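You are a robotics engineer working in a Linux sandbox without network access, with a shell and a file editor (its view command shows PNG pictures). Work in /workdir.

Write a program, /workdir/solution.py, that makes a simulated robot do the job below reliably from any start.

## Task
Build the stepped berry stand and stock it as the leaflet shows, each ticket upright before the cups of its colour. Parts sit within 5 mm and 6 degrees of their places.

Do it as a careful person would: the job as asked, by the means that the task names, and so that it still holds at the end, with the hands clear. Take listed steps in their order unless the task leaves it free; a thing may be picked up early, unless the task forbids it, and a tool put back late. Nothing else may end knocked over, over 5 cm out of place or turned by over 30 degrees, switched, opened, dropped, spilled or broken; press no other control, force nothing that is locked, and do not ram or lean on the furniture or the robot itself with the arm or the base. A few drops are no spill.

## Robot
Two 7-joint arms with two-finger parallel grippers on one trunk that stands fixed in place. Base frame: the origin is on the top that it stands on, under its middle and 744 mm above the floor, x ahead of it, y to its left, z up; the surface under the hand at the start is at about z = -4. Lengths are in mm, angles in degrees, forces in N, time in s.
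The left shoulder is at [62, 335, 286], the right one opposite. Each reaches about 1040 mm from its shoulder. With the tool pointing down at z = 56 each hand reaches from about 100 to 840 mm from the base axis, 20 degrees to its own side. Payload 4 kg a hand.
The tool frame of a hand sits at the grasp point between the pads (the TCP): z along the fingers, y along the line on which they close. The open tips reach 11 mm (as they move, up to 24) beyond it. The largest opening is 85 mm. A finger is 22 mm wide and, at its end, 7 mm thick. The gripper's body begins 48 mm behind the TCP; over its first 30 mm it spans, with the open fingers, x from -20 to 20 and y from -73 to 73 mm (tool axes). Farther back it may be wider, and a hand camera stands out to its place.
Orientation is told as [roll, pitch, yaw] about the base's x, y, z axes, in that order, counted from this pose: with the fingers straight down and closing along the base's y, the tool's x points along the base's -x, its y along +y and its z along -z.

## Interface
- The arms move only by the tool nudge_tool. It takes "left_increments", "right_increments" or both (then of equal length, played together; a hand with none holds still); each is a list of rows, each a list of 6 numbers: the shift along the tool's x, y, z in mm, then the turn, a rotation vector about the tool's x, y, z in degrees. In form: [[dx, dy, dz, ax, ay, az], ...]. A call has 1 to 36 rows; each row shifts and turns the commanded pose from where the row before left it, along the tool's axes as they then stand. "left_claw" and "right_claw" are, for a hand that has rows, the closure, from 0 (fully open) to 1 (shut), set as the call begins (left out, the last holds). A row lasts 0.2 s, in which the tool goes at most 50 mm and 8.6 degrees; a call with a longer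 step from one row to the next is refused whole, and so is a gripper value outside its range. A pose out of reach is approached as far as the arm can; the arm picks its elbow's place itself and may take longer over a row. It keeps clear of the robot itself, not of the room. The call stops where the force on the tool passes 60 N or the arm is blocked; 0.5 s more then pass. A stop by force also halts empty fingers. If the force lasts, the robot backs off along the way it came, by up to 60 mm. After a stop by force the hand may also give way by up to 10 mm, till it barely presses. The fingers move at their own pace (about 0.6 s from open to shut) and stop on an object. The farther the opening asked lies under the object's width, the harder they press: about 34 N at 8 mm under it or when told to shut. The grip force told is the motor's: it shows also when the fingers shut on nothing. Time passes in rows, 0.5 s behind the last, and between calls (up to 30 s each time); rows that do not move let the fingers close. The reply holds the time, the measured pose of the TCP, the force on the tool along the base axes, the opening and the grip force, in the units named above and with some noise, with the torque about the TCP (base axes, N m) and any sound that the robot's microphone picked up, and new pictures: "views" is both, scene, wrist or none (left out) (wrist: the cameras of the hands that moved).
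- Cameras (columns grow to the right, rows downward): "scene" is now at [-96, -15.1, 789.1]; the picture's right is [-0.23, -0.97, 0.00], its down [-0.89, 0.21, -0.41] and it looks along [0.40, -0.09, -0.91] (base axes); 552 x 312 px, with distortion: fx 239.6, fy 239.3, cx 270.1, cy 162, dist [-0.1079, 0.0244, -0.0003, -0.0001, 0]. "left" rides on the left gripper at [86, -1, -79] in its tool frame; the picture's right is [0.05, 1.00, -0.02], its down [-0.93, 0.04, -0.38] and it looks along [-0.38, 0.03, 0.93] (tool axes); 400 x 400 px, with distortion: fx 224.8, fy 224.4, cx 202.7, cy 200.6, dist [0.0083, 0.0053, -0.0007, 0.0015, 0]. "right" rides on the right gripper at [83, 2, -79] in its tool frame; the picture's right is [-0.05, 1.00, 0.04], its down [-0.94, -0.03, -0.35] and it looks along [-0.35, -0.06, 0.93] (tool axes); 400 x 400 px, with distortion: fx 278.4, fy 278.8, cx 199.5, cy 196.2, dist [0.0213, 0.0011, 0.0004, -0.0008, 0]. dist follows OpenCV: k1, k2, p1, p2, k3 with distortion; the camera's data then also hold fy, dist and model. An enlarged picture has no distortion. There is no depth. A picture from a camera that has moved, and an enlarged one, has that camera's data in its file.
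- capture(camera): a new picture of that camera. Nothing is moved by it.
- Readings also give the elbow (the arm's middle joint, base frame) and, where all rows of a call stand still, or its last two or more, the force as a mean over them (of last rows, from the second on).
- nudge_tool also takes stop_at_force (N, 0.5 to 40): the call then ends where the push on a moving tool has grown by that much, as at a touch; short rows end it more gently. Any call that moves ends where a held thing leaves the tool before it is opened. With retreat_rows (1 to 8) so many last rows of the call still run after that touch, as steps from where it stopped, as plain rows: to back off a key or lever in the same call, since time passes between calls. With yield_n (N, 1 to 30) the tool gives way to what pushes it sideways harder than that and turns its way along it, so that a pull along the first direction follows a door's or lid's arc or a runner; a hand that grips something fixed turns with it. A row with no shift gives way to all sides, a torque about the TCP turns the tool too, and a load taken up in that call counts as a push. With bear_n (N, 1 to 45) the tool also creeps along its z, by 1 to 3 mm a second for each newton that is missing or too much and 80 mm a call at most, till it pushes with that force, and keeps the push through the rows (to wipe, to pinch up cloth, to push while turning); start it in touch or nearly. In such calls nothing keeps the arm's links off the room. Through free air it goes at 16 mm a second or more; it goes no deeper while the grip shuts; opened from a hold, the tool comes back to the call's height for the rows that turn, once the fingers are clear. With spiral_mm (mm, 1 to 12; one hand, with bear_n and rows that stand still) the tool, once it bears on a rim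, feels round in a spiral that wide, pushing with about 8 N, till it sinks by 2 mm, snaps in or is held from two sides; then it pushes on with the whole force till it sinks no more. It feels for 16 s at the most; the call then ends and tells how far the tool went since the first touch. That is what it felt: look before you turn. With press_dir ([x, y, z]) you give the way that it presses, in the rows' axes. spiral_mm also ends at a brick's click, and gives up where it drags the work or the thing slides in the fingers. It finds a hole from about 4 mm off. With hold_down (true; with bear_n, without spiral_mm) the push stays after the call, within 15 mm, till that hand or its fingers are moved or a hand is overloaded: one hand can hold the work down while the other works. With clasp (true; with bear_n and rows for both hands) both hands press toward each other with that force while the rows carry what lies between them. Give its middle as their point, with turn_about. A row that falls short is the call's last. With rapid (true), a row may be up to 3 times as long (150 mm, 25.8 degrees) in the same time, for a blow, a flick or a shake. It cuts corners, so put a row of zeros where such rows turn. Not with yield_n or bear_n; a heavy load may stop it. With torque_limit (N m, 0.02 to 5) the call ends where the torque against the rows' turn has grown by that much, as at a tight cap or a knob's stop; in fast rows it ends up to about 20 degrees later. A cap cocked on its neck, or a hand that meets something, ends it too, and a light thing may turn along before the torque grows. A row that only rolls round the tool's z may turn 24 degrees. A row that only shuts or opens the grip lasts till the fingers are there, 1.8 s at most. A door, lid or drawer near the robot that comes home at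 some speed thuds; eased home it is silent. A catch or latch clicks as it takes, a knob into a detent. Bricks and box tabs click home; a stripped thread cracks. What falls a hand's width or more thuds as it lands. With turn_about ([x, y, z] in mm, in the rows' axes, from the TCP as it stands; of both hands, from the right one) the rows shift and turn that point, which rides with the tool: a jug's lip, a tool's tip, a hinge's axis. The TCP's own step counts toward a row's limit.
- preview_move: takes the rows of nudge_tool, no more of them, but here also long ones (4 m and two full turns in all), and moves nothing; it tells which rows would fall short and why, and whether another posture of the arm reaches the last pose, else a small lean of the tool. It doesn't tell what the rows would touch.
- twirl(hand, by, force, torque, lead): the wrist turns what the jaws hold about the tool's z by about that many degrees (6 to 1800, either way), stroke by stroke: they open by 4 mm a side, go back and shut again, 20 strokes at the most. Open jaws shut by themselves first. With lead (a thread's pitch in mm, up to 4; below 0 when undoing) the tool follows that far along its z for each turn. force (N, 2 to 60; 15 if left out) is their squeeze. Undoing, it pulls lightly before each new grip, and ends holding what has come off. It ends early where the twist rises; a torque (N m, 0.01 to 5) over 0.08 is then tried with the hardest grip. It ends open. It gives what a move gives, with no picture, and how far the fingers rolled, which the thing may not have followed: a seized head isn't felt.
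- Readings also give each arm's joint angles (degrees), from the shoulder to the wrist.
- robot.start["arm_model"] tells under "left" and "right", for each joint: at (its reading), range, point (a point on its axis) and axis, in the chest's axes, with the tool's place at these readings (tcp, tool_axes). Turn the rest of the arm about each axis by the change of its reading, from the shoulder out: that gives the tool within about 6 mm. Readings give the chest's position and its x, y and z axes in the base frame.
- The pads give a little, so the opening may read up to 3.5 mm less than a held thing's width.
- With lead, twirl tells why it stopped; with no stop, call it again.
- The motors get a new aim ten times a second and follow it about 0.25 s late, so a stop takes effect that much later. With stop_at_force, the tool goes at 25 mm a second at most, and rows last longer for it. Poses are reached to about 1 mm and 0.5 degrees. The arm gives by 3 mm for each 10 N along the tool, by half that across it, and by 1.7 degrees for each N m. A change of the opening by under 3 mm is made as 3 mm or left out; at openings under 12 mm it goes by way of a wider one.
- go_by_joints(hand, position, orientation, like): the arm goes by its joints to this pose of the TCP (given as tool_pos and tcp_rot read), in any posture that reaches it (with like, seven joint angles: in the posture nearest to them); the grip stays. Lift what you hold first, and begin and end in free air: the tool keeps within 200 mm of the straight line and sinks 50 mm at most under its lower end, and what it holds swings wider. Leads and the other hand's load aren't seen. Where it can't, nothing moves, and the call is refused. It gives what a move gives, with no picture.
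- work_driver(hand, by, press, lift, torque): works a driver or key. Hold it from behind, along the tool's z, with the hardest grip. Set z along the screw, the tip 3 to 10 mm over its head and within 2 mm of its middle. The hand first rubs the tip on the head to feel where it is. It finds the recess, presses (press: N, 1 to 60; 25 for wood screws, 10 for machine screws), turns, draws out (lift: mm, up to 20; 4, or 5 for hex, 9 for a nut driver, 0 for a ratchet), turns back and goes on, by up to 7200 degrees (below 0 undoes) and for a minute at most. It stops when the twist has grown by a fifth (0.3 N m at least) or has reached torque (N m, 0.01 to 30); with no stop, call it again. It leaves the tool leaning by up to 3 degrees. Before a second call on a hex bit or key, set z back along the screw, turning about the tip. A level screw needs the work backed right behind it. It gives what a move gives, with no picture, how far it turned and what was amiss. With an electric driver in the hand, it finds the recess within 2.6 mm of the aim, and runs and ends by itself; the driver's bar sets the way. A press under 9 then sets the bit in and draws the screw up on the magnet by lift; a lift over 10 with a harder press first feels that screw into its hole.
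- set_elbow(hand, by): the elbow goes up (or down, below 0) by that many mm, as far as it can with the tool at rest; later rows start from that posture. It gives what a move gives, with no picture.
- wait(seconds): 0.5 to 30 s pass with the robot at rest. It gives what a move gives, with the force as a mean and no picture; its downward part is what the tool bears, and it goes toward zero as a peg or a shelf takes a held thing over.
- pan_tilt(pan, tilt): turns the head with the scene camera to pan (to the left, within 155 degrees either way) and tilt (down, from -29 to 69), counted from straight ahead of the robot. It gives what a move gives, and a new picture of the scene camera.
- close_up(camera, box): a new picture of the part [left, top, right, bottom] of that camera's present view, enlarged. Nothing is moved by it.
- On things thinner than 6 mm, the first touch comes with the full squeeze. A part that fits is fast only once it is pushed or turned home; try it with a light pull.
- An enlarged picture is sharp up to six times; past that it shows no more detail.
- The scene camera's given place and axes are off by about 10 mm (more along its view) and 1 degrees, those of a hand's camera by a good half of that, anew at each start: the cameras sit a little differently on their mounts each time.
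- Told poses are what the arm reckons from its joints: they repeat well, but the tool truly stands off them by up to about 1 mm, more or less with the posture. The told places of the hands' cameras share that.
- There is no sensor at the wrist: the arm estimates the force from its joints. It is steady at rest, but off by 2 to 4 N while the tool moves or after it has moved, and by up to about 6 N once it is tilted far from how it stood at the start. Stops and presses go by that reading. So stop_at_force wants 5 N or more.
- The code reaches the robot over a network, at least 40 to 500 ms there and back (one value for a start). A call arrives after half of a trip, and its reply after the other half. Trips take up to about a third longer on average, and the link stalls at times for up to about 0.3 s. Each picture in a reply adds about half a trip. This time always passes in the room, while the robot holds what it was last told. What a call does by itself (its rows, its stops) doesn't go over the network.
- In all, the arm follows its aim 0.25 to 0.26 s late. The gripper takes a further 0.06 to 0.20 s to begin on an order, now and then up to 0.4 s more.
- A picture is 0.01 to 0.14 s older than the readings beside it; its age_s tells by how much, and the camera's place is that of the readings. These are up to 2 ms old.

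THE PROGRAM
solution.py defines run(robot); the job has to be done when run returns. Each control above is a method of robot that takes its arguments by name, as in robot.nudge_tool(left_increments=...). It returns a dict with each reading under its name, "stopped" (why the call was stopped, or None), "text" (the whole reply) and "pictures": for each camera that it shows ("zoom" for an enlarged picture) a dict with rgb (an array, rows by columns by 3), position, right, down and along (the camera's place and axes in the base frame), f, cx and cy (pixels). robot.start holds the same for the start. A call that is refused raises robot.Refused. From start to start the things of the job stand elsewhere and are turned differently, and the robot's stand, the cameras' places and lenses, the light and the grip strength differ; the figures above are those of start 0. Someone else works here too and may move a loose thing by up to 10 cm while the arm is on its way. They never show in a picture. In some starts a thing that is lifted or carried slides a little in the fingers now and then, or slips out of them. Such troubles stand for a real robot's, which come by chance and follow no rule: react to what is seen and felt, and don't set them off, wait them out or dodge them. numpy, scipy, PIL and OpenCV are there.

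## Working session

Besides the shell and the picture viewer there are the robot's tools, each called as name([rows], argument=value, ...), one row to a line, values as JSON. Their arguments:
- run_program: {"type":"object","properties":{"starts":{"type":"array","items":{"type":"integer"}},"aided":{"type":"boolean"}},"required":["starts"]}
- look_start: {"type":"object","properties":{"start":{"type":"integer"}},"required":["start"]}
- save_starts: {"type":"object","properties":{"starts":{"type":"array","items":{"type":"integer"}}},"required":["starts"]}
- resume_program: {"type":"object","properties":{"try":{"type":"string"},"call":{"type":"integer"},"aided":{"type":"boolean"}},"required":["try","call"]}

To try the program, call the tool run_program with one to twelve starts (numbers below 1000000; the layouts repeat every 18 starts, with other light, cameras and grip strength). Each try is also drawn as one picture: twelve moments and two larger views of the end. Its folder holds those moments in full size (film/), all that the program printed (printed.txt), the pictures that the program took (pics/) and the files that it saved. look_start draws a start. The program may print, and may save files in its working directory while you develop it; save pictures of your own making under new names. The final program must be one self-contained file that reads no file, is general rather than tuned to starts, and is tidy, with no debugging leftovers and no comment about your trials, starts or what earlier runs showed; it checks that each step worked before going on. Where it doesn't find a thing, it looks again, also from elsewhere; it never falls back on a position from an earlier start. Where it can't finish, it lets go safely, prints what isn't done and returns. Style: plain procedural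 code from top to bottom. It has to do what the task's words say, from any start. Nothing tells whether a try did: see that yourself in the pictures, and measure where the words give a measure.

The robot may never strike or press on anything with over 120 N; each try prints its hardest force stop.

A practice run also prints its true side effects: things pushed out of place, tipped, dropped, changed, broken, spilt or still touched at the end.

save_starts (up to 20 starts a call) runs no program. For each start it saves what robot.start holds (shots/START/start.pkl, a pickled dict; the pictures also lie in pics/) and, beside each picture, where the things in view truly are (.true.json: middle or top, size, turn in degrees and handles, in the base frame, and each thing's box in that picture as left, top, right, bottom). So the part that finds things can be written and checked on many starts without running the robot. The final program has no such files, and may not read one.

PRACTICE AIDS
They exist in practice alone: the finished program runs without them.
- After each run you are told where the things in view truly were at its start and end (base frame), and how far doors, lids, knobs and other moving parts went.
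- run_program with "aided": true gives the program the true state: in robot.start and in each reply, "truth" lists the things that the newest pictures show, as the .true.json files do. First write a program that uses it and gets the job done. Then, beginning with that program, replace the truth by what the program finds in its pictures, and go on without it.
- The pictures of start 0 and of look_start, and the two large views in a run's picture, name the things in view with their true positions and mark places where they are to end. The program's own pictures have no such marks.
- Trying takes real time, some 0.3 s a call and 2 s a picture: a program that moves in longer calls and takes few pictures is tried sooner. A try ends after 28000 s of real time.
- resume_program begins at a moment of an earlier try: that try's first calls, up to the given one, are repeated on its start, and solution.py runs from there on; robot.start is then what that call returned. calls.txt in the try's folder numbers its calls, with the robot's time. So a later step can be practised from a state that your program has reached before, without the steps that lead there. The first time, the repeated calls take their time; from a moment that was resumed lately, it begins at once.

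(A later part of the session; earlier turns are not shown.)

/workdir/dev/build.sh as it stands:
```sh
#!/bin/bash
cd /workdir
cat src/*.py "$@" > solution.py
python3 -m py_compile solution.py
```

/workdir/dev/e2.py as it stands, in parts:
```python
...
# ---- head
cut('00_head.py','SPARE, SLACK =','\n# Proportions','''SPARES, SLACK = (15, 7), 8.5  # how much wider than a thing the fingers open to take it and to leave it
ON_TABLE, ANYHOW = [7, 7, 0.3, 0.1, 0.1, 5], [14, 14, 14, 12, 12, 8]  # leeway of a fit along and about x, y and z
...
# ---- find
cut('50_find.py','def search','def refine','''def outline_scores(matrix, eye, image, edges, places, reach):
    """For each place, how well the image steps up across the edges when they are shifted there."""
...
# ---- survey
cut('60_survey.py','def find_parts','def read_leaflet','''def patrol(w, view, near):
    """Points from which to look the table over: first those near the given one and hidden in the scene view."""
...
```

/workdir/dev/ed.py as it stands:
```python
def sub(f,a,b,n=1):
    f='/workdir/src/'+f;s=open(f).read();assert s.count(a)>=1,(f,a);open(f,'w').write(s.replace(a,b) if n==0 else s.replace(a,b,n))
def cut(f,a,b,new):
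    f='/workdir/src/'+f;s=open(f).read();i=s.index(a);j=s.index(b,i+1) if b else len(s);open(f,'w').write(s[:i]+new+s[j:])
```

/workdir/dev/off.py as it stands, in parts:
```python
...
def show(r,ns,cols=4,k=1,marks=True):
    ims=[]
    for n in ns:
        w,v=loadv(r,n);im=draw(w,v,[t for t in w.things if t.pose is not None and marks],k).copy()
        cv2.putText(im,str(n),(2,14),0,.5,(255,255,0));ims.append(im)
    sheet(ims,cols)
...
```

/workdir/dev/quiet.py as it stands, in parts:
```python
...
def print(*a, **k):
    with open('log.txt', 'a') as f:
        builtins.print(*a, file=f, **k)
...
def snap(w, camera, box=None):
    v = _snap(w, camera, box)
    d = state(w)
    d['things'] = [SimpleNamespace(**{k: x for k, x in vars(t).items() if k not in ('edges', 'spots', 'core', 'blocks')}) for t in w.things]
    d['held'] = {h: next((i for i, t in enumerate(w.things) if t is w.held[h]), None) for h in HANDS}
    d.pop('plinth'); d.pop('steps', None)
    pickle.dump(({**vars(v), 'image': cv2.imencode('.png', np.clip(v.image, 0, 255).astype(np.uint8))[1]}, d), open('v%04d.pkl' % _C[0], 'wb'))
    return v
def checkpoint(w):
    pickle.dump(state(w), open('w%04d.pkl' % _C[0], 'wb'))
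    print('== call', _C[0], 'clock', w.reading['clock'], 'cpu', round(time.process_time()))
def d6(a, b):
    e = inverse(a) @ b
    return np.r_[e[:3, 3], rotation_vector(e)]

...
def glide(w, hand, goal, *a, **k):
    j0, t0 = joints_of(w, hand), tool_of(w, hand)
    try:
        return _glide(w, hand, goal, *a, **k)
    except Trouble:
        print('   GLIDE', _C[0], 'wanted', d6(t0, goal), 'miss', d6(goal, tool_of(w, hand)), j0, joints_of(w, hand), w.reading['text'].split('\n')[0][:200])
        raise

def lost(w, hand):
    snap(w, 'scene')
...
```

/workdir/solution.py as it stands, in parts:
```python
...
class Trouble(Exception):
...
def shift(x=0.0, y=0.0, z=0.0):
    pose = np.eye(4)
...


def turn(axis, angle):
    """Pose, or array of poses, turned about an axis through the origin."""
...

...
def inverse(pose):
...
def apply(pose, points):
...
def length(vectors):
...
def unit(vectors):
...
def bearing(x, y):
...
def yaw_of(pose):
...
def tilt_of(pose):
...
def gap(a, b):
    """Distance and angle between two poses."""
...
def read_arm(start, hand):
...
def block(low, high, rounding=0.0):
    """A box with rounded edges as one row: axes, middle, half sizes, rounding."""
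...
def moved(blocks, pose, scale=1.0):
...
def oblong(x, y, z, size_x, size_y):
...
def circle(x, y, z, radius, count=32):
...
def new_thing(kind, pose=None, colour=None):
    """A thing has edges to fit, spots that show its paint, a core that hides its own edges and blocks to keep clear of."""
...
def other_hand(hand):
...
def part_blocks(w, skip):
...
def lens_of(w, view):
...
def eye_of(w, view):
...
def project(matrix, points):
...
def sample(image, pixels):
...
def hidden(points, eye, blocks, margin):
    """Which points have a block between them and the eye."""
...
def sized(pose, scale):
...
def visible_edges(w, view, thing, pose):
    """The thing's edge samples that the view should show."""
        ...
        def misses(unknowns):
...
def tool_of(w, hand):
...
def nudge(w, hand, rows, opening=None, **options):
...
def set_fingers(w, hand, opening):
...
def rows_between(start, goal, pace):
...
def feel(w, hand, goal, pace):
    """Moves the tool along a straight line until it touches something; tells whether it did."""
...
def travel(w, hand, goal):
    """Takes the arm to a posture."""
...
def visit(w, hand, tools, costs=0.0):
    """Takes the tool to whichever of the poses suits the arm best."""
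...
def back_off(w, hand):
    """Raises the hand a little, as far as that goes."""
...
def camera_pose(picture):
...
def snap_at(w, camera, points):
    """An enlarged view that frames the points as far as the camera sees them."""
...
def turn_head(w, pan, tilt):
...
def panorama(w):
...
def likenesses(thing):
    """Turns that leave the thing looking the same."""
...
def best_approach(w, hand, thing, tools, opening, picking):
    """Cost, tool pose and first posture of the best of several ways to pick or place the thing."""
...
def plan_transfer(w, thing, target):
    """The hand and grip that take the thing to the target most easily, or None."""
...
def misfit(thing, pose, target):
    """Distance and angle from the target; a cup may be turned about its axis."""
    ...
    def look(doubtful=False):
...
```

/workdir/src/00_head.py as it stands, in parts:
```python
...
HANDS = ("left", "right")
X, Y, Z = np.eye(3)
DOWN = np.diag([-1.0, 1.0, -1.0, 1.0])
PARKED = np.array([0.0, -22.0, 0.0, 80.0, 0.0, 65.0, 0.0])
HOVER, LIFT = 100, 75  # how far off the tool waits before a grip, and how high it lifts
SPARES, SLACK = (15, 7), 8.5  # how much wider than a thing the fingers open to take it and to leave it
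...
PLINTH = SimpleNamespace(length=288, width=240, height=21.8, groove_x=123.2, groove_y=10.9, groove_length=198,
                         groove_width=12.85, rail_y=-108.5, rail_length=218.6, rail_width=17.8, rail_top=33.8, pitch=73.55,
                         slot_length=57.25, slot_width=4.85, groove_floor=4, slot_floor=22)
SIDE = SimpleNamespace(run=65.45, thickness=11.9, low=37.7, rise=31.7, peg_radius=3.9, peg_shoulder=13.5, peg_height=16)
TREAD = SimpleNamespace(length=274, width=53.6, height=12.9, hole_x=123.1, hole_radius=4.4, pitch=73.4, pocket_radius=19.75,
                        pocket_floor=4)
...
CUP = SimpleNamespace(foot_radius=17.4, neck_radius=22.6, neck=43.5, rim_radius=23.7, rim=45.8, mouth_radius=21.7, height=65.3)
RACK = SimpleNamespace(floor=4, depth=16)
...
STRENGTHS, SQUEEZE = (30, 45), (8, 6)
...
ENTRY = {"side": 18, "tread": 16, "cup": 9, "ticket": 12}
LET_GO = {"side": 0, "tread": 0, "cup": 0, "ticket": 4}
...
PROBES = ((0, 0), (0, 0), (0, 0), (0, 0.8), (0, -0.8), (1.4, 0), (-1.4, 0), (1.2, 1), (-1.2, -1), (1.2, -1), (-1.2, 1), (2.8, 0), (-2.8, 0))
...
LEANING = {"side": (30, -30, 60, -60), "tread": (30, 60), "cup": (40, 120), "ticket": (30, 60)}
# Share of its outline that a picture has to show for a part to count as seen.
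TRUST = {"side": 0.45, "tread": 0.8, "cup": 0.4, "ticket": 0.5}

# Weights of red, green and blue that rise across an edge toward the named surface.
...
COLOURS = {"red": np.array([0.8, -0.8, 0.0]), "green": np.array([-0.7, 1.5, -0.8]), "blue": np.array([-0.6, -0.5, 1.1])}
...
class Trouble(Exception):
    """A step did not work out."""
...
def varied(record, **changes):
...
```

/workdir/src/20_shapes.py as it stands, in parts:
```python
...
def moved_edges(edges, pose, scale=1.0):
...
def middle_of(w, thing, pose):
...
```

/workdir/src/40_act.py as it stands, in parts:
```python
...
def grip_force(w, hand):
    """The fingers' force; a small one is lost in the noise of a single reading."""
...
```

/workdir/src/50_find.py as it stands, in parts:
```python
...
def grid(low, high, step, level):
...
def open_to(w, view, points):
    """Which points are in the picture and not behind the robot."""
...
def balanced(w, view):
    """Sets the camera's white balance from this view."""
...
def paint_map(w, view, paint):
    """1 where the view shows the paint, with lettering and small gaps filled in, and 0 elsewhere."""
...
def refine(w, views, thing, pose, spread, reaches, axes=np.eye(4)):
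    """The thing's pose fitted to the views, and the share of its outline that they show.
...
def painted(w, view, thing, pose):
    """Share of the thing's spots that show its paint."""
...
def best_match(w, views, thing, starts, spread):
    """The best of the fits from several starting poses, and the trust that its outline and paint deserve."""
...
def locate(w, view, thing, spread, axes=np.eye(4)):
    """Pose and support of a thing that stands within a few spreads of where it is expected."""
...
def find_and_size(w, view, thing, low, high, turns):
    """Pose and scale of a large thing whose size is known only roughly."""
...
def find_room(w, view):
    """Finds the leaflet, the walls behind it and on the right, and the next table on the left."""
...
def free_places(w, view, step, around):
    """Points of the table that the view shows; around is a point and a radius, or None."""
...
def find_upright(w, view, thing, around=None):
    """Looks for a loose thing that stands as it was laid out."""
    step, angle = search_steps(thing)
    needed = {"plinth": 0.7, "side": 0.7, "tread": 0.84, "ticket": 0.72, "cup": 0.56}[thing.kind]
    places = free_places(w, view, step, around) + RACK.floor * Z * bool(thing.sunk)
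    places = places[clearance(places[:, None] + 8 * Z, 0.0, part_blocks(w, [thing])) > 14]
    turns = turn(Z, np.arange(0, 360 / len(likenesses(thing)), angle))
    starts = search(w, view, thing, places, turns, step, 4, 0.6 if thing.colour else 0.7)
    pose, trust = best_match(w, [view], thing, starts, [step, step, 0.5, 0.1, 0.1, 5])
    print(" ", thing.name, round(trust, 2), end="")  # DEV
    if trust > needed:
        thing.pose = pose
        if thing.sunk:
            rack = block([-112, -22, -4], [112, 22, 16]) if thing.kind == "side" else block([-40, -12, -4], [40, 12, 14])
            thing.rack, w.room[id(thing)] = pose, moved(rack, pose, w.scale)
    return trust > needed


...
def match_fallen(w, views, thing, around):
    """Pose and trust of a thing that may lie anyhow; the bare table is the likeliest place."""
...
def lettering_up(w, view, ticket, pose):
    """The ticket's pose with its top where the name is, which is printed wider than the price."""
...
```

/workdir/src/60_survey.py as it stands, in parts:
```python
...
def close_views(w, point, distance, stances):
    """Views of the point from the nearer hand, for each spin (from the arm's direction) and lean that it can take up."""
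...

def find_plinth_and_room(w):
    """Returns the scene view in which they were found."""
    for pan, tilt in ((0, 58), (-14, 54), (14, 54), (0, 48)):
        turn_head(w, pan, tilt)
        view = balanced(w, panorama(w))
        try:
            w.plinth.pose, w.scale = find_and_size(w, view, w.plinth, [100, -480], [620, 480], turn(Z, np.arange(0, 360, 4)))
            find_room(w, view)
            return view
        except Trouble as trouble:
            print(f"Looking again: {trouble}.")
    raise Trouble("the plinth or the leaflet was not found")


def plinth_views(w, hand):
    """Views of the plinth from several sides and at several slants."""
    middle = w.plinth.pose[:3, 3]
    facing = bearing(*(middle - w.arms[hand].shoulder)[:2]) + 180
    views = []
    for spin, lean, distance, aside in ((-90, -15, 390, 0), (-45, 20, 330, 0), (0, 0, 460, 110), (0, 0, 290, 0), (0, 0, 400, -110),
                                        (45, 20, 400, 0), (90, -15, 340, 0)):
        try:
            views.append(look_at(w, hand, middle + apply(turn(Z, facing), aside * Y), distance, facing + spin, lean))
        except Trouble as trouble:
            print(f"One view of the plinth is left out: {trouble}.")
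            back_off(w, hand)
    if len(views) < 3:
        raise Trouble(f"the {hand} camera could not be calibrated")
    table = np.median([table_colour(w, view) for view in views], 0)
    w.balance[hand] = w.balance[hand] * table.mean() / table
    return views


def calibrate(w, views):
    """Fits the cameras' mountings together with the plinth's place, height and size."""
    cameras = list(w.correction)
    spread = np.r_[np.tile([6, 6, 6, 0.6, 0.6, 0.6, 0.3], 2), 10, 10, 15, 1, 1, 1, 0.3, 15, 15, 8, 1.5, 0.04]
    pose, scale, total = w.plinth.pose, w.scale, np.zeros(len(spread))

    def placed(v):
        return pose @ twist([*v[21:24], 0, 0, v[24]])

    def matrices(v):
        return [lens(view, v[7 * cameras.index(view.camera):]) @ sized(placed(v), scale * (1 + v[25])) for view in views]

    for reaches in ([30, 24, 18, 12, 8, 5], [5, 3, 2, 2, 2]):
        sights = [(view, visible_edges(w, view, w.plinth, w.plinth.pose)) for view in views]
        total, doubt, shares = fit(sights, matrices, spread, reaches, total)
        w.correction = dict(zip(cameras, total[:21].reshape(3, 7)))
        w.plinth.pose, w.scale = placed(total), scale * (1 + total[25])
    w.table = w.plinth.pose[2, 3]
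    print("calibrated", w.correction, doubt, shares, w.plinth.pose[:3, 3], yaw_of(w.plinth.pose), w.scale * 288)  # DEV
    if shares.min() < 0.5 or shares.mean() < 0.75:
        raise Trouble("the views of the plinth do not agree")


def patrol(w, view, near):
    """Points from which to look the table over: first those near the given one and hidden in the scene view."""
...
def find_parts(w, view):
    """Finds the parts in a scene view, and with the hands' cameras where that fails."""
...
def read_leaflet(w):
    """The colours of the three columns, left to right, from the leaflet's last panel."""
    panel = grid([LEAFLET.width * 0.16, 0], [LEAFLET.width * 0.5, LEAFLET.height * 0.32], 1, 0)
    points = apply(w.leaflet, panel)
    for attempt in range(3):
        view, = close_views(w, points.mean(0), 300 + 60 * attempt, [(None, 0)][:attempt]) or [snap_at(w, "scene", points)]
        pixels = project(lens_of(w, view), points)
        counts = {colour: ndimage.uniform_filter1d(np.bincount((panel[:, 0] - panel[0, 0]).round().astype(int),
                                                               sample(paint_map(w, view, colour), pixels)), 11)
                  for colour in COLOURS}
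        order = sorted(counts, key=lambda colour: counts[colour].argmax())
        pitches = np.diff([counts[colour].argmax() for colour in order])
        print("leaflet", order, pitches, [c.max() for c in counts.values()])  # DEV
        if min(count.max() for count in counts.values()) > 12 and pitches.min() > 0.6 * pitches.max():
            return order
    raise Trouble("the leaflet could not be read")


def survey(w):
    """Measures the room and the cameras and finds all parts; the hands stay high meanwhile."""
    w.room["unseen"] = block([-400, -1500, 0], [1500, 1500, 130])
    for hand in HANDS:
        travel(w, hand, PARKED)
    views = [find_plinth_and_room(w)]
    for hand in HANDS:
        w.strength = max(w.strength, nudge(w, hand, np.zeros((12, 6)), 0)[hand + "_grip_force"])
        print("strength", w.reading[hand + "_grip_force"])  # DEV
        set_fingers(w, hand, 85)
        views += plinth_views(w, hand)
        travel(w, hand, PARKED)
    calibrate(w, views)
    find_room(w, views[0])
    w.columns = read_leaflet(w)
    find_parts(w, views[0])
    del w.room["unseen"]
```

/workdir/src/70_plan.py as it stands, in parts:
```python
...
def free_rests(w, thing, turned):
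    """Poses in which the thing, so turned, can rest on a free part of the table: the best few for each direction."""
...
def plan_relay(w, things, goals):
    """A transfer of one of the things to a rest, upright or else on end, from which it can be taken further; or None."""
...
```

View /workdir/pics/a.png

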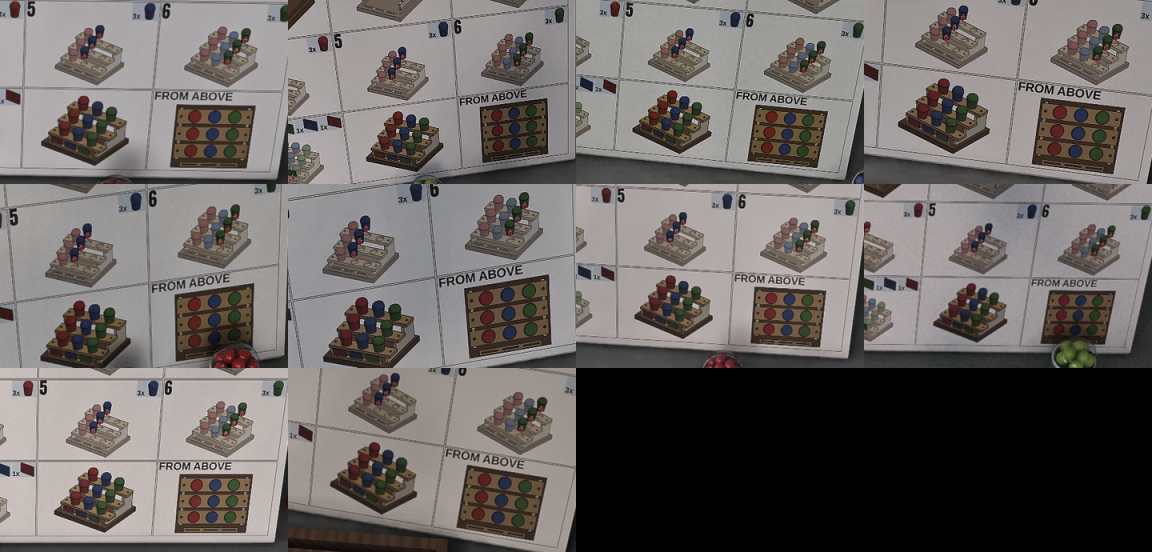

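```bash
cd /workdir && cat > src/72_check.py <<'E'
# ---------------------------------------------------------------- checking by sight

def seated(w):
    return [thing for thing in w.things if thing.seat is not None]


def loose(w):
    return [thing for thing in w.things[1:] if thing.seat is None]


def lose(w, thing):
    thing.last_seen, thing.pose, thing.seat = middle_of(w, thing, thing.pose), None, None


def whole_stand(w):
    """The plinth and all that sits on it as one thing."""
    edges, core = [w.plinth.edges], [w.plinth.core]
    for part in seated(w):
        seat = sized(np.eye(4), 1 / w.scale) @ sized(part.seat, w.scale)
        edges.append(moved_edges(part.edges, seat))
        core.append(moved(part.blocks, seat))
    return varied(w.plinth, edges=np.vstack(edges), core=np.vstack(core))


def set_stand(w, pose):
    w.plinth.pose = shift(*pose[:2, 3], w.table) @ turn(Z, yaw_of(pose))
    for thing in seated(w):
        thing.pose = w.plinth.pose @ thing.seat


def overview(w):
    return snap_at(w, "scene", apply(w.plinth.pose, np.vstack([oblong(0, 0, z, 340, 290) for z in (0, 130)])))


def check_stand(w, view):
    """Updates the place of the stand from a close view; returns the share of its outline that was seen there."""
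    pose, support = refine(varied(w, things=loose(w)), [view], whole_stand(w), w.plinth.pose,
                           [3, 3, 0.3, 0.01, 0.01, 1], [8, 5, 3, 2, 2])
    print("  stand", d6(w.plinth.pose, pose)[[0, 1, 2, 5]], round(support, 2))  # DEV
    if support < 0.25 or gap(pose, w.plinth.pose)[0] > 5:
        return 0.0
    set_stand(w, pose)
    return support


def watch_stand(w, close):
    """Makes sure with the scene camera and a close view that the stand has not been moved."""
    view, stand, world = overview(w), whole_stand(w), varied(w, things=loose(w))
    pose, support = refine(world, [view], stand, stand.pose, [8, 8, 0.1, 0.01, 0.01, 3], [14, 12, 8, 5, 3, 2, 2])
    seen = support > 0.55 and len(visible_edges(world, view, stand, pose)) > 60
    print("  watch", d6(w.plinth.pose, pose)[[0, 1, 5]], round(support, 2), len(visible_edges(world, view, stand, pose)))  # DEV
    if seen and gap(pose, stand.pose)[0] > 3:
        set_stand(w, pose)
    if check_stand(w, close) < 0.55 and not seen:
        w.stand_lost = True
        raise Trouble("the stand is not seen where it was")


def check_loose(w, view, thing):
    """Updates the place of a thing that is about to be taken."""
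    before = thing.pose
    pose, support = locate(w, view, thing, [3, 3, 0.3, 0.1, 0.1, 0.01 if thing.kind == "cup" and tilt_of(before) < 10 else 2])
    print("  loose", d6(before, pose)[[0, 1, 2, 5]], round(support, 2))  # DEV
    if support > TRUST[thing.kind]:
        thing.pose = pose
    elif not find_upright(w, view, thing, (before[:3, 3], 130)):
        lose(w, thing)
    if thing.pose is None or gap(before, thing.pose)[0] > 7:
        raise Trouble(f"the {thing.name} is not where it was")


def check_neighbours(w, view, thing, point):
    """Updates the places of the other loose things round the point, as far as the view shows them well."""
    for other in loose(w):
        if other is thing or other.pose is None:
            continue
        spots = apply(sized(other.pose, w.scale), other.spots)
        shown = open_to(w, view, spots) & ~hidden(spots, eye_of(w, view), part_blocks(w, [other]), 0)
        if shown.mean() < 0.8 or length(spots - point).min() > 180:
            continue
        before = other.pose
        pose, trust = best_match(w, [view], other, [before], [4, 4, 0.1, 0.1, 0.1, 2])
        if trust > TRUST[other.kind]:
            other.pose = pose
        elif not find_upright(w, view, other, (before[:3, 3], 130)) and painted(w, view, other, before) < 0.5:
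            lose(w, other)
        if other.pose is None or gap(before, other.pose)[0] > 7:
            raise Trouble(f"the {other.name} has been moved")


def check_seat(w, views, thing):
    """Tells whether a part sits where it belongs; if not, it counts as lost."""
    shown = sum(len(visible_edges(w, view, thing, thing.pose)) for view in views)
    pose, support = refine(w, views, thing, thing.pose, [2, 2, 2, 2, 2, 2], [8, 5, 3, 2, 2])
    distance, angle = misfit(thing, pose, thing.pose)
    print("  seat", thing.name, d6(thing.pose, pose), round(support, 2), shown)  # DEV
    if shown > 11 * len(views) and (support < 0.35 or distance > 4.5 or angle > 5.5):
        lose(w, thing)
    return thing.seat is not None


# ---------------------------------------------------------------- watching what the fingers hold

def texture(view):
    logs = np.log(view.image + 12)
    return np.tanh((cv2.GaussianBlur(logs, (0, 0), 1.5) - cv2.GaussianBlur(logs, (0, 0), 5)) / 0.08)


def imprint(w, view, cup):
    """Points on the near side of a cup and the pattern that they show."""
    heights = np.r_[np.arange(4, 46, 3), np.arange(46, 62)]
    radii = np.interp(heights, [0, CUP.rim, 55, 62], [CUP.foot_radius, CUP.neck_radius, 16, 0])
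    points = np.vstack([circle(0, 0, z, radius, int(2.5 * radius)) for z, radius in zip(heights, radii)]) * w.scale
    eye = apply(inverse(cup.pose), eye_of(w, view))
    points = points[(unit(points - np.minimum(points[:, 2:] + 2, 35) * Z) * unit(eye - points)).sum(1) > 0.2]
    return points, sample(texture(view), project(lens_of(w, view) @ cup.pose, points)).ravel()


def track_cup(w, view, tool, grasp, swing):
    """The slid and swung pose in which a held cup shows its imprint best, and how well it does."""
    pose, (points, pattern) = tool @ grasp.hold, grasp.imprint
    pivot = shift(*apply(pose, CUP.rim * w.scale * Z)) @ turn(Z, bearing(*tool[:2, 1]) - 90)
    image, slide = texture(view), np.zeros(3)
    for ranges in ((np.arange(-6, 7, 2), np.arange(-12, 21, 1.5), swing + np.arange(-18, 19, 3)), 3 * [np.arange(-1.5, 1.6, 0.5)]):
        slides = slide + np.stack(np.meshgrid(*ranges), -1).reshape(-1, 3)
        poses = turn(Y, slides[:, 2])
        poses[:, 0, 3], poses[:, 2, 3] = slides[:, 0], -slides[:, 1]
        poses = pivot @ poses @ inverse(pivot) @ pose
        match = np.concatenate([unit(sample(image, project(lens_of(w, view) @ some, points)).reshape(len(some), -1)) @ unit(pattern)
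                                for some in np.array_split(poses, 10)])
        best = np.argmax(match - np.abs(slides) @ [0.02, 0.005, 0.005])
        slide = slides[best]
    return poses[best], match[best]


def track_board(w, view, tool, grasp, thing):
    """The pose of a held flat part; notes in the grasp when it has slid."""
    axes = shift(*-tool[:3, 3]) @ tool
    steady, support = refine(w, [view], thing, tool @ grasp.hold, [0.4, 0.8, 0.3, 0.3, 0.15, 0.3], [3, 2, 2], axes)
    slid, better = locate(w, view, thing, [3, 0.8, 3, 0.4, 4, 0.4], axes)
    print("  board", round(support, 2), round(better, 2), end="")  # DEV
    if better < 0.4 or better < support + 0.05 or gap(slid, steady)[0] < 2.5 and support > 0.65:
        return steady
    print(" SLID", end="")  # DEV
    grasp.hold, grasp.slid = inverse(tool) @ slid, thing.kind in EDGE_ON
    return slid


def feels_load(w, hand):
    return w.reading[hand + "_width"] > 1.5 and grip_force(w, hand) > 0.2


def check_hold(w, hand):
    """Updates how the thing sits in the fingers; returns the view."""
    view, thing, grasp = snap(w, hand), w.held[hand], w.grasp[hand]
    tool, pose = tool_of(w, hand), thing.pose
    if thing.kind == "cup":
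        found, match = track_cup(w, view, tool, grasp, 0)
        if match < 0.45:
            found, match = max((track_cup(w, view, tool, grasp, swing) for swing in (0, -33, 33)), key=lambda pair: pair[1])
        print("  match", round(match, 2), end="")  # DEV
        pose = found if match > 0.33 else pose if feels_load(w, hand) else None
    else:
        pose = track_board(w, view, tool, grasp, thing) if feels_load(w, hand) else None
    if pose is None:
        w.held[hand] = None
        lose(w, thing)
        lost(w, hand)  # DEV
        raise Trouble(f"the {thing.name} slipped out")
    print("  held", d6(tool, pose @ inverse(w.hold[hand])), w.reading[hand + "_width"], w.reading[hand + "_grip_force"])  # DEV
    thing.pose, w.hold[hand] = pose, inverse(tool) @ pose
    return view


def measure_slide(w, hand):
    """Shows the scene camera the face of a part that the hand's camera sees edge-on, to measure how it is held."""
    thing, grasp, side = w.held[hand], w.grasp[hand], np.sign(w.arms[hand].shoulder[1])
    back_off(w, hand)
    visit(w, hand, np.array([shift(*place) @ turn(Z, bearing(*(w.head[:2, 3] - place[:2])) - 90) @ turn(X, 35) @ turn(Z, spin) @ DOWN
                             for place in grid([240, 0], [421, 241], 60, [240, 300]) * [1, side, 1] for spin in (0, 180)]))
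    close, tool = check_hold(w, hand), tool_of(w, hand)
    face, axes = snap_at(w, "scene", apply(thing.pose, thing.edges[:, :3] * 1.5 - 15 * Z)), shift(*-tool[:3, 3]) @ tool
    pose, support = locate(w, face, thing, [8, 0.5, 8, 0.3, 10, 0.3], axes)
    print("  MEASURE", d6(tool, pose @ inverse(w.hold[hand])), round(support, 2), end="")  # DEV
    if support > 0.5:
        pose = refine(w, [face, close], thing, pose, [3, 0.5, 3, 0.3, 3, 0.3], [6, 4, 3, 2, 2], axes)[0]
        thing.pose = refine(w, [close], thing, pose, [2, 0.8, 0.2, 0.3, 0.1, 0.3], [5, 3, 2, 2], axes)[0]
        print("", d6(tool, thing.pose @ inverse(w.hold[hand])))  # DEV
        w.hold[hand] = grasp.hold = inverse(tool) @ thing.pose
    grasp.slid = False


E
cat > src/75_move_parts.py <<'E'
# ---------------------------------------------------------------- picking and placing

def take_hold(w, hand, thing, grip):
    w.held[hand], w.hold[hand] = thing, inverse(tool_of(w, hand)) @ thing.pose
    w.grasp[hand] = SimpleNamespace(release=min(grip.width + SLACK, 85), hold=w.hold[hand], origin=thing.pose, slid=False)


def let_go(w, hand):
    """Opens the fingers a little, draws them back and opens them fully."""
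    set_fingers(w, hand, w.grasp[hand].release)
    w.held[hand] = None
    glide(w, hand, tool_of(w, hand) @ shift(z=-60), 12)
    set_fingers(w, hand, 85)


def raise_load(w, hand, goal, pace, rest=1):
    nudge(w, hand, np.vstack([rows_between(tool_of(w, hand), goal, pace), np.zeros((rest, 6))]))
    check_hold(w, hand)
    if gap(tool_of(w, hand), goal)[0] > 3:
        glide(w, hand, goal, pace)


def pinch(w, hand, opening, force):
    """Closes the fingers from the opening on, bit by bit, until they press lightly; returns the opening asked last.

    They take no short steps, so each one starts from a wider opening.
    """
    for opening in opening - 0.12 * np.arange(30):
        set_fingers(w, hand, opening + 3.6)
        set_fingers(w, hand, opening)
        if grip_force(w, hand) > force:
            break
    return opening


def grip_cup(w, hand, cup, grip):
    """Finds the lightest grip in which the thin cup does not slide when it is lifted a little; tells whether there is one."""
    tool, rim, opening = tool_of(w, hand), CUP.rim * w.scale * Z, grip.width - 1.2
    pose = shift(*-tool[:3, 1] * apply(inverse(tool) @ cup.pose, rim)[1]) @ cup.pose
    for force in (0.5, 0.7, 0.9, 1.1):
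        opening = pinch(w, hand, opening, force)
        print("  pinch", round(opening - grip.width, 1), round(w.reading[hand + "_width"] - grip.width, 1))  # DEV
        cup.pose = pose
        take_hold(w, hand, cup, grip)
        if not feels_load(w, hand):
            break
        w.grasp[hand].imprint = imprint(w, snap(w, hand), cup)
        raise_load(w, hand, shift(z=6) @ tool, 6, 5)
        if length(apply(w.hold[hand], rim) - apply(w.grasp[hand].hold, rim)) < 2:
            return True
        glide(w, hand, tool, 3)
        w.hold[hand] = w.grasp[hand].hold
    return False


def grip_board(w, hand, thing, grip):
    """Grips firmly, but a ticket only lightly where it is taken edge to edge; tells whether the fingers hold it."""
    if thing.kind == "ticket" and grip.width > 20:
        pinch(w, hand, grip.width + 1.5, 1.5)
    else:
        set_fingers(w, hand, grip.width - np.interp(w.strength, STRENGTHS, SQUEEZE))
    take_hold(w, hand, thing, grip)
    print("  grip", round(w.reading[hand + "_width"] - grip.width, 1), w.reading[hand + "_grip_force"])  # DEV
    return w.reading[hand + "_width"] < grip.width + 2.5 and feels_load(w, hand)


def pick(w, plan):
    thing, hand = plan.thing, plan.hand
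    print(thing.name, hand, "cost", round(plan.cost, 1), "lean", round(180 - tilt_of(plan.tool)), thing.pose[:3, 3])  # DEV
    tool_on_thing = inverse(thing.pose) @ plan.tool
    thing.misses[hand] += 1
    travel(w, other_hand(hand), PARKED)
    travel(w, hand, plan.joints)
    view = snap(w, hand)
    check_loose(w, view, thing)
    check_neighbours(w, view, thing, thing.pose[:3, 3])
    try:
        glide(w, hand, thing.pose @ tool_on_thing @ shift(z=-60), 10, plan.grip.opening)
        for short in (28, 0):
            check_loose(w, snap(w, hand), thing)
            if feel(w, hand, thing.pose @ tool_on_thing @ shift(z=-short), 5):
                raise Trouble(f"the fingers met something beside the {thing.name}")
    except Trouble:
        glide(w, hand, plan.tool @ shift(z=-HOVER), 12)
        raise
    tool = tool_of(w, hand)
    pose, support = refine(w, [snap(w, hand)], thing, thing.pose, [1.5, 1.5, 0.3, 0.1, 0.1, 1], [4, 3, 2, 2])
    if support > TRUST[thing.kind]:
        thing.pose = pose
    if not (grip_cup if thing.kind == "cup" else grip_board)(w, hand, thing, plan.grip):
        let_go(w, hand)
        raise Trouble(f"the fingers did not get hold of the {thing.name}")
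    thing.sunk = 0
    raise_load(w, hand, shift(z=LIFT) @ tool, 8)


def carry_over(w, hand, targets):
    """Takes the held thing above the handiest of the targets; returns that target and the view from there."""
    thing, grasp = w.held[hand], w.grasp[hand]
    for _ in range(4):
        if grasp.slid:
            measure_slide(w, hand)
        _, tool, joints = best_approach(w, hand, thing, targets @ inverse(w.hold[hand]), grasp.release, False)
        if tool is None:
            raise Trouble(f"the {thing.name} cannot be set down as it is held")
        target = tool @ w.hold[hand]
        travel(w, hand, joints)
        view = check_hold(w, hand)
        if not grasp.slid and max(gap(tool @ w.hold[hand], target)) < 8:
            break
    return target, view


def put_down(w, hand, rests):
    """Sets the held thing down in one of the poses."""
    thing = w.held[hand]
    rest, view = carry_over(w, hand, rests)
    check_neighbours(w, view, thing, rest[:3, 3])
    glide(w, hand, shift(z=30) @ rest @ inverse(w.hold[hand]), 8)
    check_hold(w, hand)
    glide(w, hand, shift(z=20) @ rest @ inverse(w.hold[hand]), 6)
    feel(w, hand, shift(z=-1) @ rest @ inverse(w.hold[hand]), 2.5)
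    let_go(w, hand)
    thing.pose = rest


def insert(w, hand, seat):
    """Sets the held thing into its seat on the stand."""
    thing, grasp = w.held[hand], w.grasp[hand]
    entry, free = ENTRY[thing.kind] * w.scale, LET_GO[thing.kind]
    for attempt, (x, y) in enumerate(PROBES):
        grasp.slid |= attempt == 2 and thing.kind in EDGE_ON
        if attempt == 0 or grasp.slid:
            target, view = carry_over(w, hand, goals_of(w, thing, seat))
            seat = inverse(w.plinth.pose) @ target @ shift(z=-free)
            watch_stand(w, view)
        aim = seat @ shift(x, y)
        glide(w, hand, w.plinth.pose @ aim @ shift(z=entry + 10) @ inverse(w.hold[hand]), 8)
        check_stand(w, check_hold(w, hand))
        if grasp.slid and attempt % 3 < 2:
            continue
        tool = w.plinth.pose @ aim @ inverse(w.hold[hand])
        for height in (6, 3):
            glide(w, hand, shift(z=entry + height) @ tool, 4)
        feel(w, hand, shift(z=free - 1) @ tool, 2.5)
        check_hold(w, hand)
        distance, angle = misfit(thing, thing.pose, w.plinth.pose @ seat @ shift(z=free))
        print("  in", d6(w.plinth.pose @ seat, thing.pose))  # DEV
        if distance < 0.42 * (entry - free) and angle < (5 if thing.colour else 2.5):
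            let_go(w, hand)
            thing.seat, thing.pose = seat, w.plinth.pose @ seat
            return
        glide(w, hand, shift(z=8) @ tool_of(w, hand), 4)
    raise Trouble(f"the {thing.name} did not go into its seat")


def goals_of(w, thing, seat):
    """The poses in which the thing may be let go into the seat."""
    return w.plinth.pose @ seat @ shift(z=LET_GO[thing.kind]) @ likenesses(thing)


def fetch(w, name, seat):
    """Picks up a thing of that name so that it can be set into the seat, by way of a rest if need be; returns the hand."""
    choice = [thing for thing in loose(w) if thing.name == name and thing.pose is not None]
    if not choice:
        raise Trouble(f"no {name} was found")
    goals, strays = goals_of(w, choice[0], seat), [thing for thing in choice if thing.last_seen is not None]
    for _ in range(4):
        for things in (strays, choice):
            direct = plan_transfer(w, things, goals)
            plan = direct or plan_relay(w, things, goals)
            if plan:
                break
        else:
            break
        pick(w, plan)
        if direct:
            return plan.hand
        put_down(w, plan.hand, plan.target[None])
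    raise Trouble(f"no {name} can be taken to its seat")


def set_aside(w, hand):
    """Stands the held thing on a free part of the table, or else puts it back."""
    thing, grasp = w.held[hand], w.grasp[hand]
    rests = free_rests(w, thing, np.eye(4))
    _, tool, _ = best_approach(w, hand, thing, rests @ inverse(w.hold[hand]), grasp.release, False)
    put_down(w, hand, grasp.origin[None] if tool is None else rests)


E
cat > src/78_recover.py <<'E'
# ---------------------------------------------------------------- after a mishap

def clear_hands(w):
    """Raises both hands and parks the empty ones."""
    for hand in HANDS:
        try:
            back_off(w, hand)
            if w.held[hand]:
                check_hold(w, hand)
        except Trouble as trouble:
            print(f"On raising the {hand} hand: {trouble}.")
    for hand in HANDS:
        if not w.held[hand]:
            travel(w, hand, PARKED)
            if w.reading[hand + "_width"] < 80:
                set_fingers(w, hand, 85)


def find_stand(w):
    for hand in HANDS:
        travel(w, hand, ALOFT if w.held[hand] else PARKED)
    stand = whole_stand(w)
    if not find_upright(varied(w, things=loose(w)), panorama(w), stand, (stand.pose[:3, 3], 130)):
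        raise Trouble("the stand was not found again")
    set_stand(w, stand.pose)
    w.stand_lost = False


def sightings(w, near):
    """Views in which to seek a lost thing, each with the part of the table to search: near the point, then everywhere."""
    near = np.r_[near[:2], w.table]
    yield snap_at(w, "scene", near + circle(0, 0, 0, 190)), (near, 170)
    for view in close_views(w, near, 400, [(None, 10)]):
        yield view, (near, 200)
    whole = panorama(w)
    yield whole, None
    for point in patrol(w, whole, near):
        for view in close_views(w, point, 460, [(None, 0)]):
            yield view, None


def examine(w, thing, pose):
    """Looks from close by and from several sides at what seems to be the lost thing; tells whether it is."""
    thing.pose, middle = pose, middle_of(w, thing, pose)
    views = close_views(w, middle, 250 if thing.colour else 340, [(0, 20), (-70, -15), (70, -15)])
    thing.pose = None
    if not views:
        return False
    pose, trust = match_fallen(w, views, thing, (middle, 80))
    if thing.rack is not None and length(thing.rack[:3, 3] - middle) < 100:
        racked = best_match(w, views, varied(thing, sunk=RACK.depth), [thing.rack], [5, 2, 0.5, 2, 0.1, 1])
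        if racked[1] > max(trust - 0.03, FOUND[thing.kind]):
            (pose, trust), thing.sunk = racked, RACK.depth
    print("  EXAMINE", thing.name, pose is not None and (middle_of(w, thing, pose), round(tilt_of(pose))), round(trust, 2))  # DEV
    if trust > FOUND[thing.kind]:
        thing.pose = lettering_up(w, views[0], thing, pose) if thing.kind == "ticket" and tilt_of(pose) > 20 else pose
    return thing.pose is not None


def find_lost(w, thing):
    """Looks for a thing until it is found or the whole table has been seen."""
    for view, around in sightings(w, 300 * X if thing.last_seen is None else thing.last_seen):
        if thing.sunk:
            if find_upright(w, view, thing, around):
                return
        else:
            pose, trust = match_fallen(w, [view], thing, around)
            print("  SEEK", thing.name, view.camera, pose is not None and (middle_of(w, thing, pose), round(tilt_of(pose))), round(trust, 2))  # DEV
            if trust > 0.8 * FOUND[thing.kind] and examine(w, thing, pose):
                return


def recover(w, name):
    """Finds again what has gone astray; a part that turns out to sit in an open seat stays there."""
    if w.stand_lost:
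        find_stand(w)
    for thing in loose(w):
        if thing.pose is None and (thing.last_seen is not None or thing.name == name) and not any(w.held.values()):
            find_lost(w, thing)
            if thing.pose is None:
                thing.last_seen, thing.sunk = None, 0
                continue
            for wanted, seat in open_steps(w):
                if wanted == thing.name and max(misfit(thing, thing.pose, w.plinth.pose @ seat)) < 4:
                    thing.seat = seat


def inspect_stand(w):
    """Looks from several sides whether the parts that bear nothing still sit where they belong."""
    views = close_views(w, apply(w.plinth.pose, 60 * Z), 360, [(-70, -10), (0, 20), (70, -10)])
    for view in views:
        check_stand(w, view)
    parts = seated(w)
    for thing in parts:
        if thing.colour or not any(other.kind == {"side": "tread", "tread": "cup"}[thing.kind] for other in parts):
            if not check_seat(w, views, thing):
                print(f"The {thing.name} has left its seat.")
    clear_hands(w)


E
cat > src/80_world.py <<'E'
# ---------------------------------------------------------------- the job

def new_world(robot):
    start = robot.start
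    cameras = HANDS + ("scene",)
    w = SimpleNamespace(robot=robot, reading=start, arms={hand: read_arm(start, hand) for hand in HANDS},
                        head=camera_pose(start["pictures"]["scene"]), correction={c: np.zeros(7) for c in cameras},
                        balance={c: np.ones(3) for c in cameras}, held=dict.fromkeys(HANDS), hold={}, grasp={}, strength=0.0,
                        room={}, table=-4.0, scale=1.0, stand_lost=False, random=np.random.default_rng(0))
    w.mount = {hand: inverse(tool_of(w, hand)) @ camera_pose(start["pictures"][hand]) for hand in HANDS}
    w.plinth = new_thing("plinth")
    w.things = [w.plinth] + [new_thing(kind) for kind in 3 * ["tread"] + 2 * ["side"]]
    w.things += [new_thing(kind, colour=colour) for kind in 3 * ["cup"] + ["ticket"] for colour in COLOURS]
    return w


def open_steps(w):
    """Names and seats of the parts that the stand still lacks, in the leaflet's order."""
    p = PLINTH
    rows = [(p.groove_y + (i - 1) * SIDE.run, p.groove_floor + SIDE.low + i * SIDE.rise) for i in range(3)]
    steps = [("side", (i * p.groove_x, p.groove_y, p.groove_floor), 90) for i in (-1, 1)]
    steps += [("tread", (0, y, z), 0) for y, z in rows]
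    steps += [(f"{colour} cup", (i * TREAD.pitch, y, z + TREAD.pocket_floor), 0)
              for i, colour in enumerate(w.columns, -1) for y, z in rows]
    steps += [(f"{colour} ticket", (i * p.pitch, p.rail_y, p.slot_floor), 0) for i, colour in enumerate(w.columns, -1)]
    steps = [(name, shift(*w.scale * np.array(place)) @ turn(Z, yaw)) for name, place, yaw in steps]
    return [(name, seat) for name, seat in steps if not any(gap(seat, thing.seat)[0] < 1 for thing in seated(w))]


def do_step(w, name, seat):
    hand = next((hand for hand in HANDS if w.held[hand]), None) or fetch(w, name, seat)
    thing = w.held[hand]
    insert(w, hand, seat)
    view = snap(w, hand)
    check_stand(w, view)
    if not check_seat(w, [view], thing):
        raise Trouble(f"the {thing.name} is not in its seat")


def build(w):
    """Works through the steps, trying each again after a mishap; tells whether the stand passed the last look."""
    failures, most_seated = 0, 0
    while failures < 10:
        checkpoint(w)  # DEV
        try:
            if failures:
                clear_hands(w)
                for hand in HANDS:
                    if w.held[hand] and failures > 1 and not w.stand_lost:
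                        set_aside(w, hand)
                if failures % 3 == 0 and seated(w) and not any(w.held.values()) and not w.stand_lost:
                    inspect_stand(w)
            if open_steps(w):
                recover(w, open_steps(w)[0][0])
            if open_steps(w):
                do_step(w, *open_steps(w)[0])
            else:
                inspect_stand(w)
                if not open_steps(w):
                    return True
                failures += 1
        except Trouble as trouble:
            print(f"TROUBLE: {trouble}.")
            failures += 1
        if len(seated(w)) > most_seated:
            failures, most_seated = 0, len(seated(w))
    return False


def give_up(w):
    """Lowers what the hands hold until it rests, lets go and takes the hands away."""
    for hand in HANDS:
        try:
            if w.held[hand]:
                lowest = apply(sized(w.held[hand].pose, w.scale), w.held[hand].edges[:, :3])[:, 2].min()
                feel(w, hand, shift(z=w.table - lowest) @ tool_of(w, hand), 5)
                let_go(w, hand)
            back_off(w, hand)
            travel(w, hand, PARKED)
        except Trouble as trouble:
            print(f"The {hand} hand is not parked: {trouble}.")


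def run(robot):
    w = new_world(robot)
    if not survey(w):
        give_up(w)
        print("Not done: nothing has been built, because the table could not be surveyed.")
    elif build(w):
        print("The stand is built and stocked.")
    else:
        give_up(w)
        print("Not done:", ", ".join(name for name, _ in open_steps(w)) or "the last look at the stand")
E
cat > dev/e3.py <<'E'
from ed import *
sub('00_head.py','HOVER, LIFT','ALOFT = np.array([0.0, -5.0, 0.0, 85.0, 0.0, 100.0, 0.0])  # out of the way with a load\nHOVER, LIFT')
sub('00_head.py','''# Share of its outline that a picture has to show for a part to count as seen.
TRUST = {"side": 0.45, "tread": 0.8, "cup": 0.4, "ticket": 0.5}
''','''# Share of its outline that a picture has to show for a part to count as seen where it is expected, and as found elsewhere.
TRUST = {"side": 0.45, "tread": 0.8, "cup": 0.4, "ticket": 0.5}
FOUND = {"plinth": 0.7, "side": 0.7, "tread": 0.84, "cup": 0.56, "ticket": 0.72}
EDGE_ON = ("side", "ticket")  # as a hand's camera sees them when they are held
''')
cut('50_find.py','    needed = {"plinth"','    places = free_places(w, view, step, around) + RACK','')
sub('50_find.py','if trust > needed:','if trust > FOUND[thing.kind]:')
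sub('50_find.py','return trust > needed','return trust > FOUND[thing.kind]')
cut('60_survey.py','        pixels = project(lens_of(w, view), points)\n        counts','        order = sorted','''        shown = ~hidden(points, eye_of(w, view), part_blocks(w, ()), 4)
        pixels, across = project(lens_of(w, view), points), (panel[:, 0] - panel[0, 0]).round().astype(int)
        counts = {colour: ndimage.uniform_filter1d(np.bincount(across, sample(paint_map(w, view, colour), pixels) * shown), 11)
                  for colour in COLOURS}
''')
cut('60_survey.py','def survey(w):',None,'''def survey(w):
    """Measures the room and the cameras, finds the parts and reads the leaflet; the hands stay high meanwhile."""
    w.room["unseen"] = block([-400, -1500, 0], [1500, 1500, 130])
    for pan, tilt in ((0, 58), (-14, 54), (14, 54), (0, 48), (0, 64)):
        try:
            clear_hands(w)
            turn_head(w, pan, tilt)
            views = [balanced(w, panorama(w))]
            w.plinth.pose, w.scale = find_and_size(w, views[0], w.plinth, [100, -480], [620, 480], turn(Z, np.arange(0, 360, 4)))
            find_room(w, views[0])
            for hand in HANDS:
                w.strength = max(w.strength, nudge(w, hand, np.zeros((12, 6)), 0)[hand + "_grip_force"])
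                print("strength", w.reading[hand + "_grip_force"])  # DEV
                set_fingers(w, hand, 85)
                views += plinth_views(w, hand)
                travel(w, hand, PARKED)
            calibrate(w, views)
            find_room(w, views[0])
            find_parts(w, views[0])
            w.columns = read_leaflet(w)
            del w.room["unseen"]
            return True
        except Trouble as trouble:
            print(f"Looking again: {trouble}.")
    return False


''')
cut('60_survey.py','def find_plinth_and_room','def plinth_views','')
E
cd dev && python3 e3.py && cd .. && dev/build.sh dev/quiet.py && python3 -m pyflakes solution.py 2>&1 | head; cat dev/q1.py
```

```text
python3.13: No module named pyflakes
from off import *
r='020_start9'
cs=calls(r)
tiles=[loadv(r,n)[1] for n in cs[:9]]
w,_=loadv(r,cs[-1])
view=stitched(tiles)
w.balance['scene']=np.ones(3)
balanced(w,view)
print(open(rundir(r)+'/log.txt').read()[-900:])
w.correction['scene']=np.array([-3.57,  0.38, -3.03,  0.2 , -0.06,  0.7 ,  0.  ])
leaflet=new_thing('leaflet')
for seed in range(1):
    w.random=np.random.default_rng(seed)
    plain=varied(w,scale=1.0,room={})
    places = grid([380,-450],[800,450], 10, w.table + np.arange(-90,91,36))
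    st=search(plain,view,leaflet,places,turn(Z, np.arange(-118, -61, 2)) @ turn(X, LEAFLET.slope),13,4,0.7)
    print(seed,[ (np.round(s[:3,3]).tolist(),round(yaw_of(s)),round(best_match(plain,view,leaflet,[s],[13, 13, 30, 0.2, 0.2, 5])[1],2)) for s in st])
pose,tr=best_match(plain,view,leaflet,st,[13, 13, 30, 0.2, 0.2, 5])
leaflet.pose=pose
im=draw(plain,view,[leaflet],1)
pm=(paint_map(plain,view,'white')[...,None]*[255,255,255]).astype(np.uint8)
sheet([im[:500,300:1200],pm[:500,300:1200]],1)
import resource;print(resource.getrusage(0).ru_maxrss/1e3)
```

```bash
cd /workdir && cat > dev/e4.py <<'E'
from ed import *
cut('80_world.py','def new_world','def open_steps','''def new_world(robot):
    start = robot.start
    w = SimpleNamespace(robot=robot, reading=start, arms={hand: read_arm(start, hand) for hand in HANDS},
                        head=camera_pose(start["pictures"]["scene"]), balance=dict.fromkeys(CAMERAS, np.ones(3)),
                        held=dict.fromkeys(HANDS), hold={}, grasp={}, strength=0.0, stand_lost=False,
                        random=np.random.default_rng(0))
    w.mount = {hand: inverse(tool_of(w, hand)) @ camera_pose(start["pictures"][hand]) for hand in HANDS}
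    return w


''')
sub('00_head.py','X, Y, Z = np','CAMERAS = HANDS + ("scene",)\nX, Y, Z = np')
sub('60_survey.py','    cameras = list(w.correction)\n','')
sub('60_survey.py','cameras.index','CAMERAS.index')
sub('60_survey.py','zip(cameras,','zip(CAMERAS,')
sub('60_survey.py','''def survey(w):
''','''def begin_afresh(w):
    """Nothing is known but that the robot stands on the table; the hands keep high above it."""
    w.correction, w.table, w.scale = dict.fromkeys(CAMERAS, np.zeros(7)), -4.0, 1.0
    w.room = {"unseen": block([-400, -1500, 0], [1500, 1500, 130])}
    w.plinth = new_thing("plinth")
    w.things = [w.plinth] + [new_thing(kind) for kind in 3 * ["tread"] + 2 * ["side"]]
    w.things += [new_thing(kind, colour=colour) for kind in 3 * ["cup"] + ["ticket"] for colour in COLOURS]


def survey(w):
''')
sub('60_survey.py','''; the hands stay high meanwhile."""
    w.room["unseen"] = block([-400, -1500, 0], [1500, 1500, 130])
''','''; tells whether that worked."""
''')
sub('60_survey.py','''        try:
            clear_hands(w)
''','''        begin_afresh(w)
        try:
            clear_hands(w)
''')
cut('80_world.py','def give_up','def run','''def give_up(w):
    """Puts down what the hands hold, if need be on whatever is below, and takes the hands away."""
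    for hand in HANDS:
        for way in (set_aside, lower_here, clear_hand):
            try:
                if w.held[hand] or way is clear_hand:
                    way(w, hand)
            except Trouble as trouble:
                print(f"On freeing the {hand} hand: {trouble}.")


''')
sub('75_move_parts.py','''    thing, grasp = w.held[hand], w.grasp[hand]
    rests = free_rests''','''    thing, grasp = w.held[hand], w.grasp[hand]
    back_off(w, hand)
    rests = free_rests''')
sub('75_move_parts.py','''    put_down(w, hand, grasp.origin[None] if tool is None else rests)
''','''    put_down(w, hand, grasp.origin[None] if tool is None else rests)


def lower_here(w, hand):
    thing = w.held[hand]
    lowest = apply(sized(thing.pose, w.scale), thing.edges[:, :3])[:, 2].min()
    feel(w, hand, shift(z=w.table - lowest) @ tool_of(w, hand), 5)
    let_go(w, hand)
''')
cut('78_recover.py','def clear_hands','def find_stand','''def clear_hand(w, hand):
    """Raises the hand and parks it, unless it still holds something."""
    try:
        back_off(w, hand)
        if w.held[hand]:
            check_hold(w, hand)
    except Trouble as trouble:
        print(f"On raising the {hand} hand: {trouble}.")
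    if not w.held[hand]:
        travel(w, hand, PARKED)
        set_fingers(w, hand, 85)


def clear_hands(w):
    for hand in HANDS:
        clear_hand(w, hand)


''')
E
cat > dev/lint.py <<'E'
import ast,builtins,sys,symtable
src=open('/workdir/solution.py').read()
top=symtable.symtable(src,'s','exec')
defined={s.get_name() for s in top.get_symbols() if s.is_assigned() or s.is_imported() or s.is_namespace()}|set(dir(builtins))
used=set(s.get_name() for s in top.get_symbols() if s.is_referenced())
def walk(t):
    for s in t.get_symbols():
        if s.is_global() and s.is_referenced():
            used.add(s.get_name())
            if s.get_name() not in defined: print('undefined',t.get_name(),s.get_name())
        if t.get_type()=='function' and s.is_local() and not s.is_referenced() and s.get_name()!='_' and not any(s.get_name() in [x.get_name() for x in c.get_symbols()] for c in t.get_children()) and not s.get_name().startswith('.'): print('unused',t.get_name(),s.get_name())
    for c in t.get_children(): walk(c)
walk(top)
print('unused globals',sorted(defined-used-set(dir(builtins))))
print('long',[(i+1,len(l)) for i,l in enumerate(src.split('\n')) if len(l)>135 and '# DEV' not in l])
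E
cd dev && python3 e4.py && cd .. && dev/build.sh dev/quiet.py && python3 dev/lint.py
```

```text
unused ring_edges tint
unused ring_edges spacing
unused part_blocks skip
unused limb_room places
unused route first
unused route last
unused panorama size
unused refine edges
unused best_match w
unused best_match views
unused best_match thing
unused best_match spread
unused fallen_poses levels
unused fallen_poses places
unused fallen_poses yaws
unused lettering_up ticket
unused matrices v
unused read_leaflet shown
unused read_leaflet pixels
unused read_leaflet across
unused grips leans
unused track_cup points
unused track_cup pattern
unused track_cup image
unused open_steps p
unused lost hand
unused globals ['_N', '_W', 'on_level', 'run']
long [(41, 140), (349, 136), (986, 138), (1030, 136), (1284, 142), (1285, 138), (1342, 140), (1977, 177), (1986, 140), (1989, 143), (2004, 156)]
```

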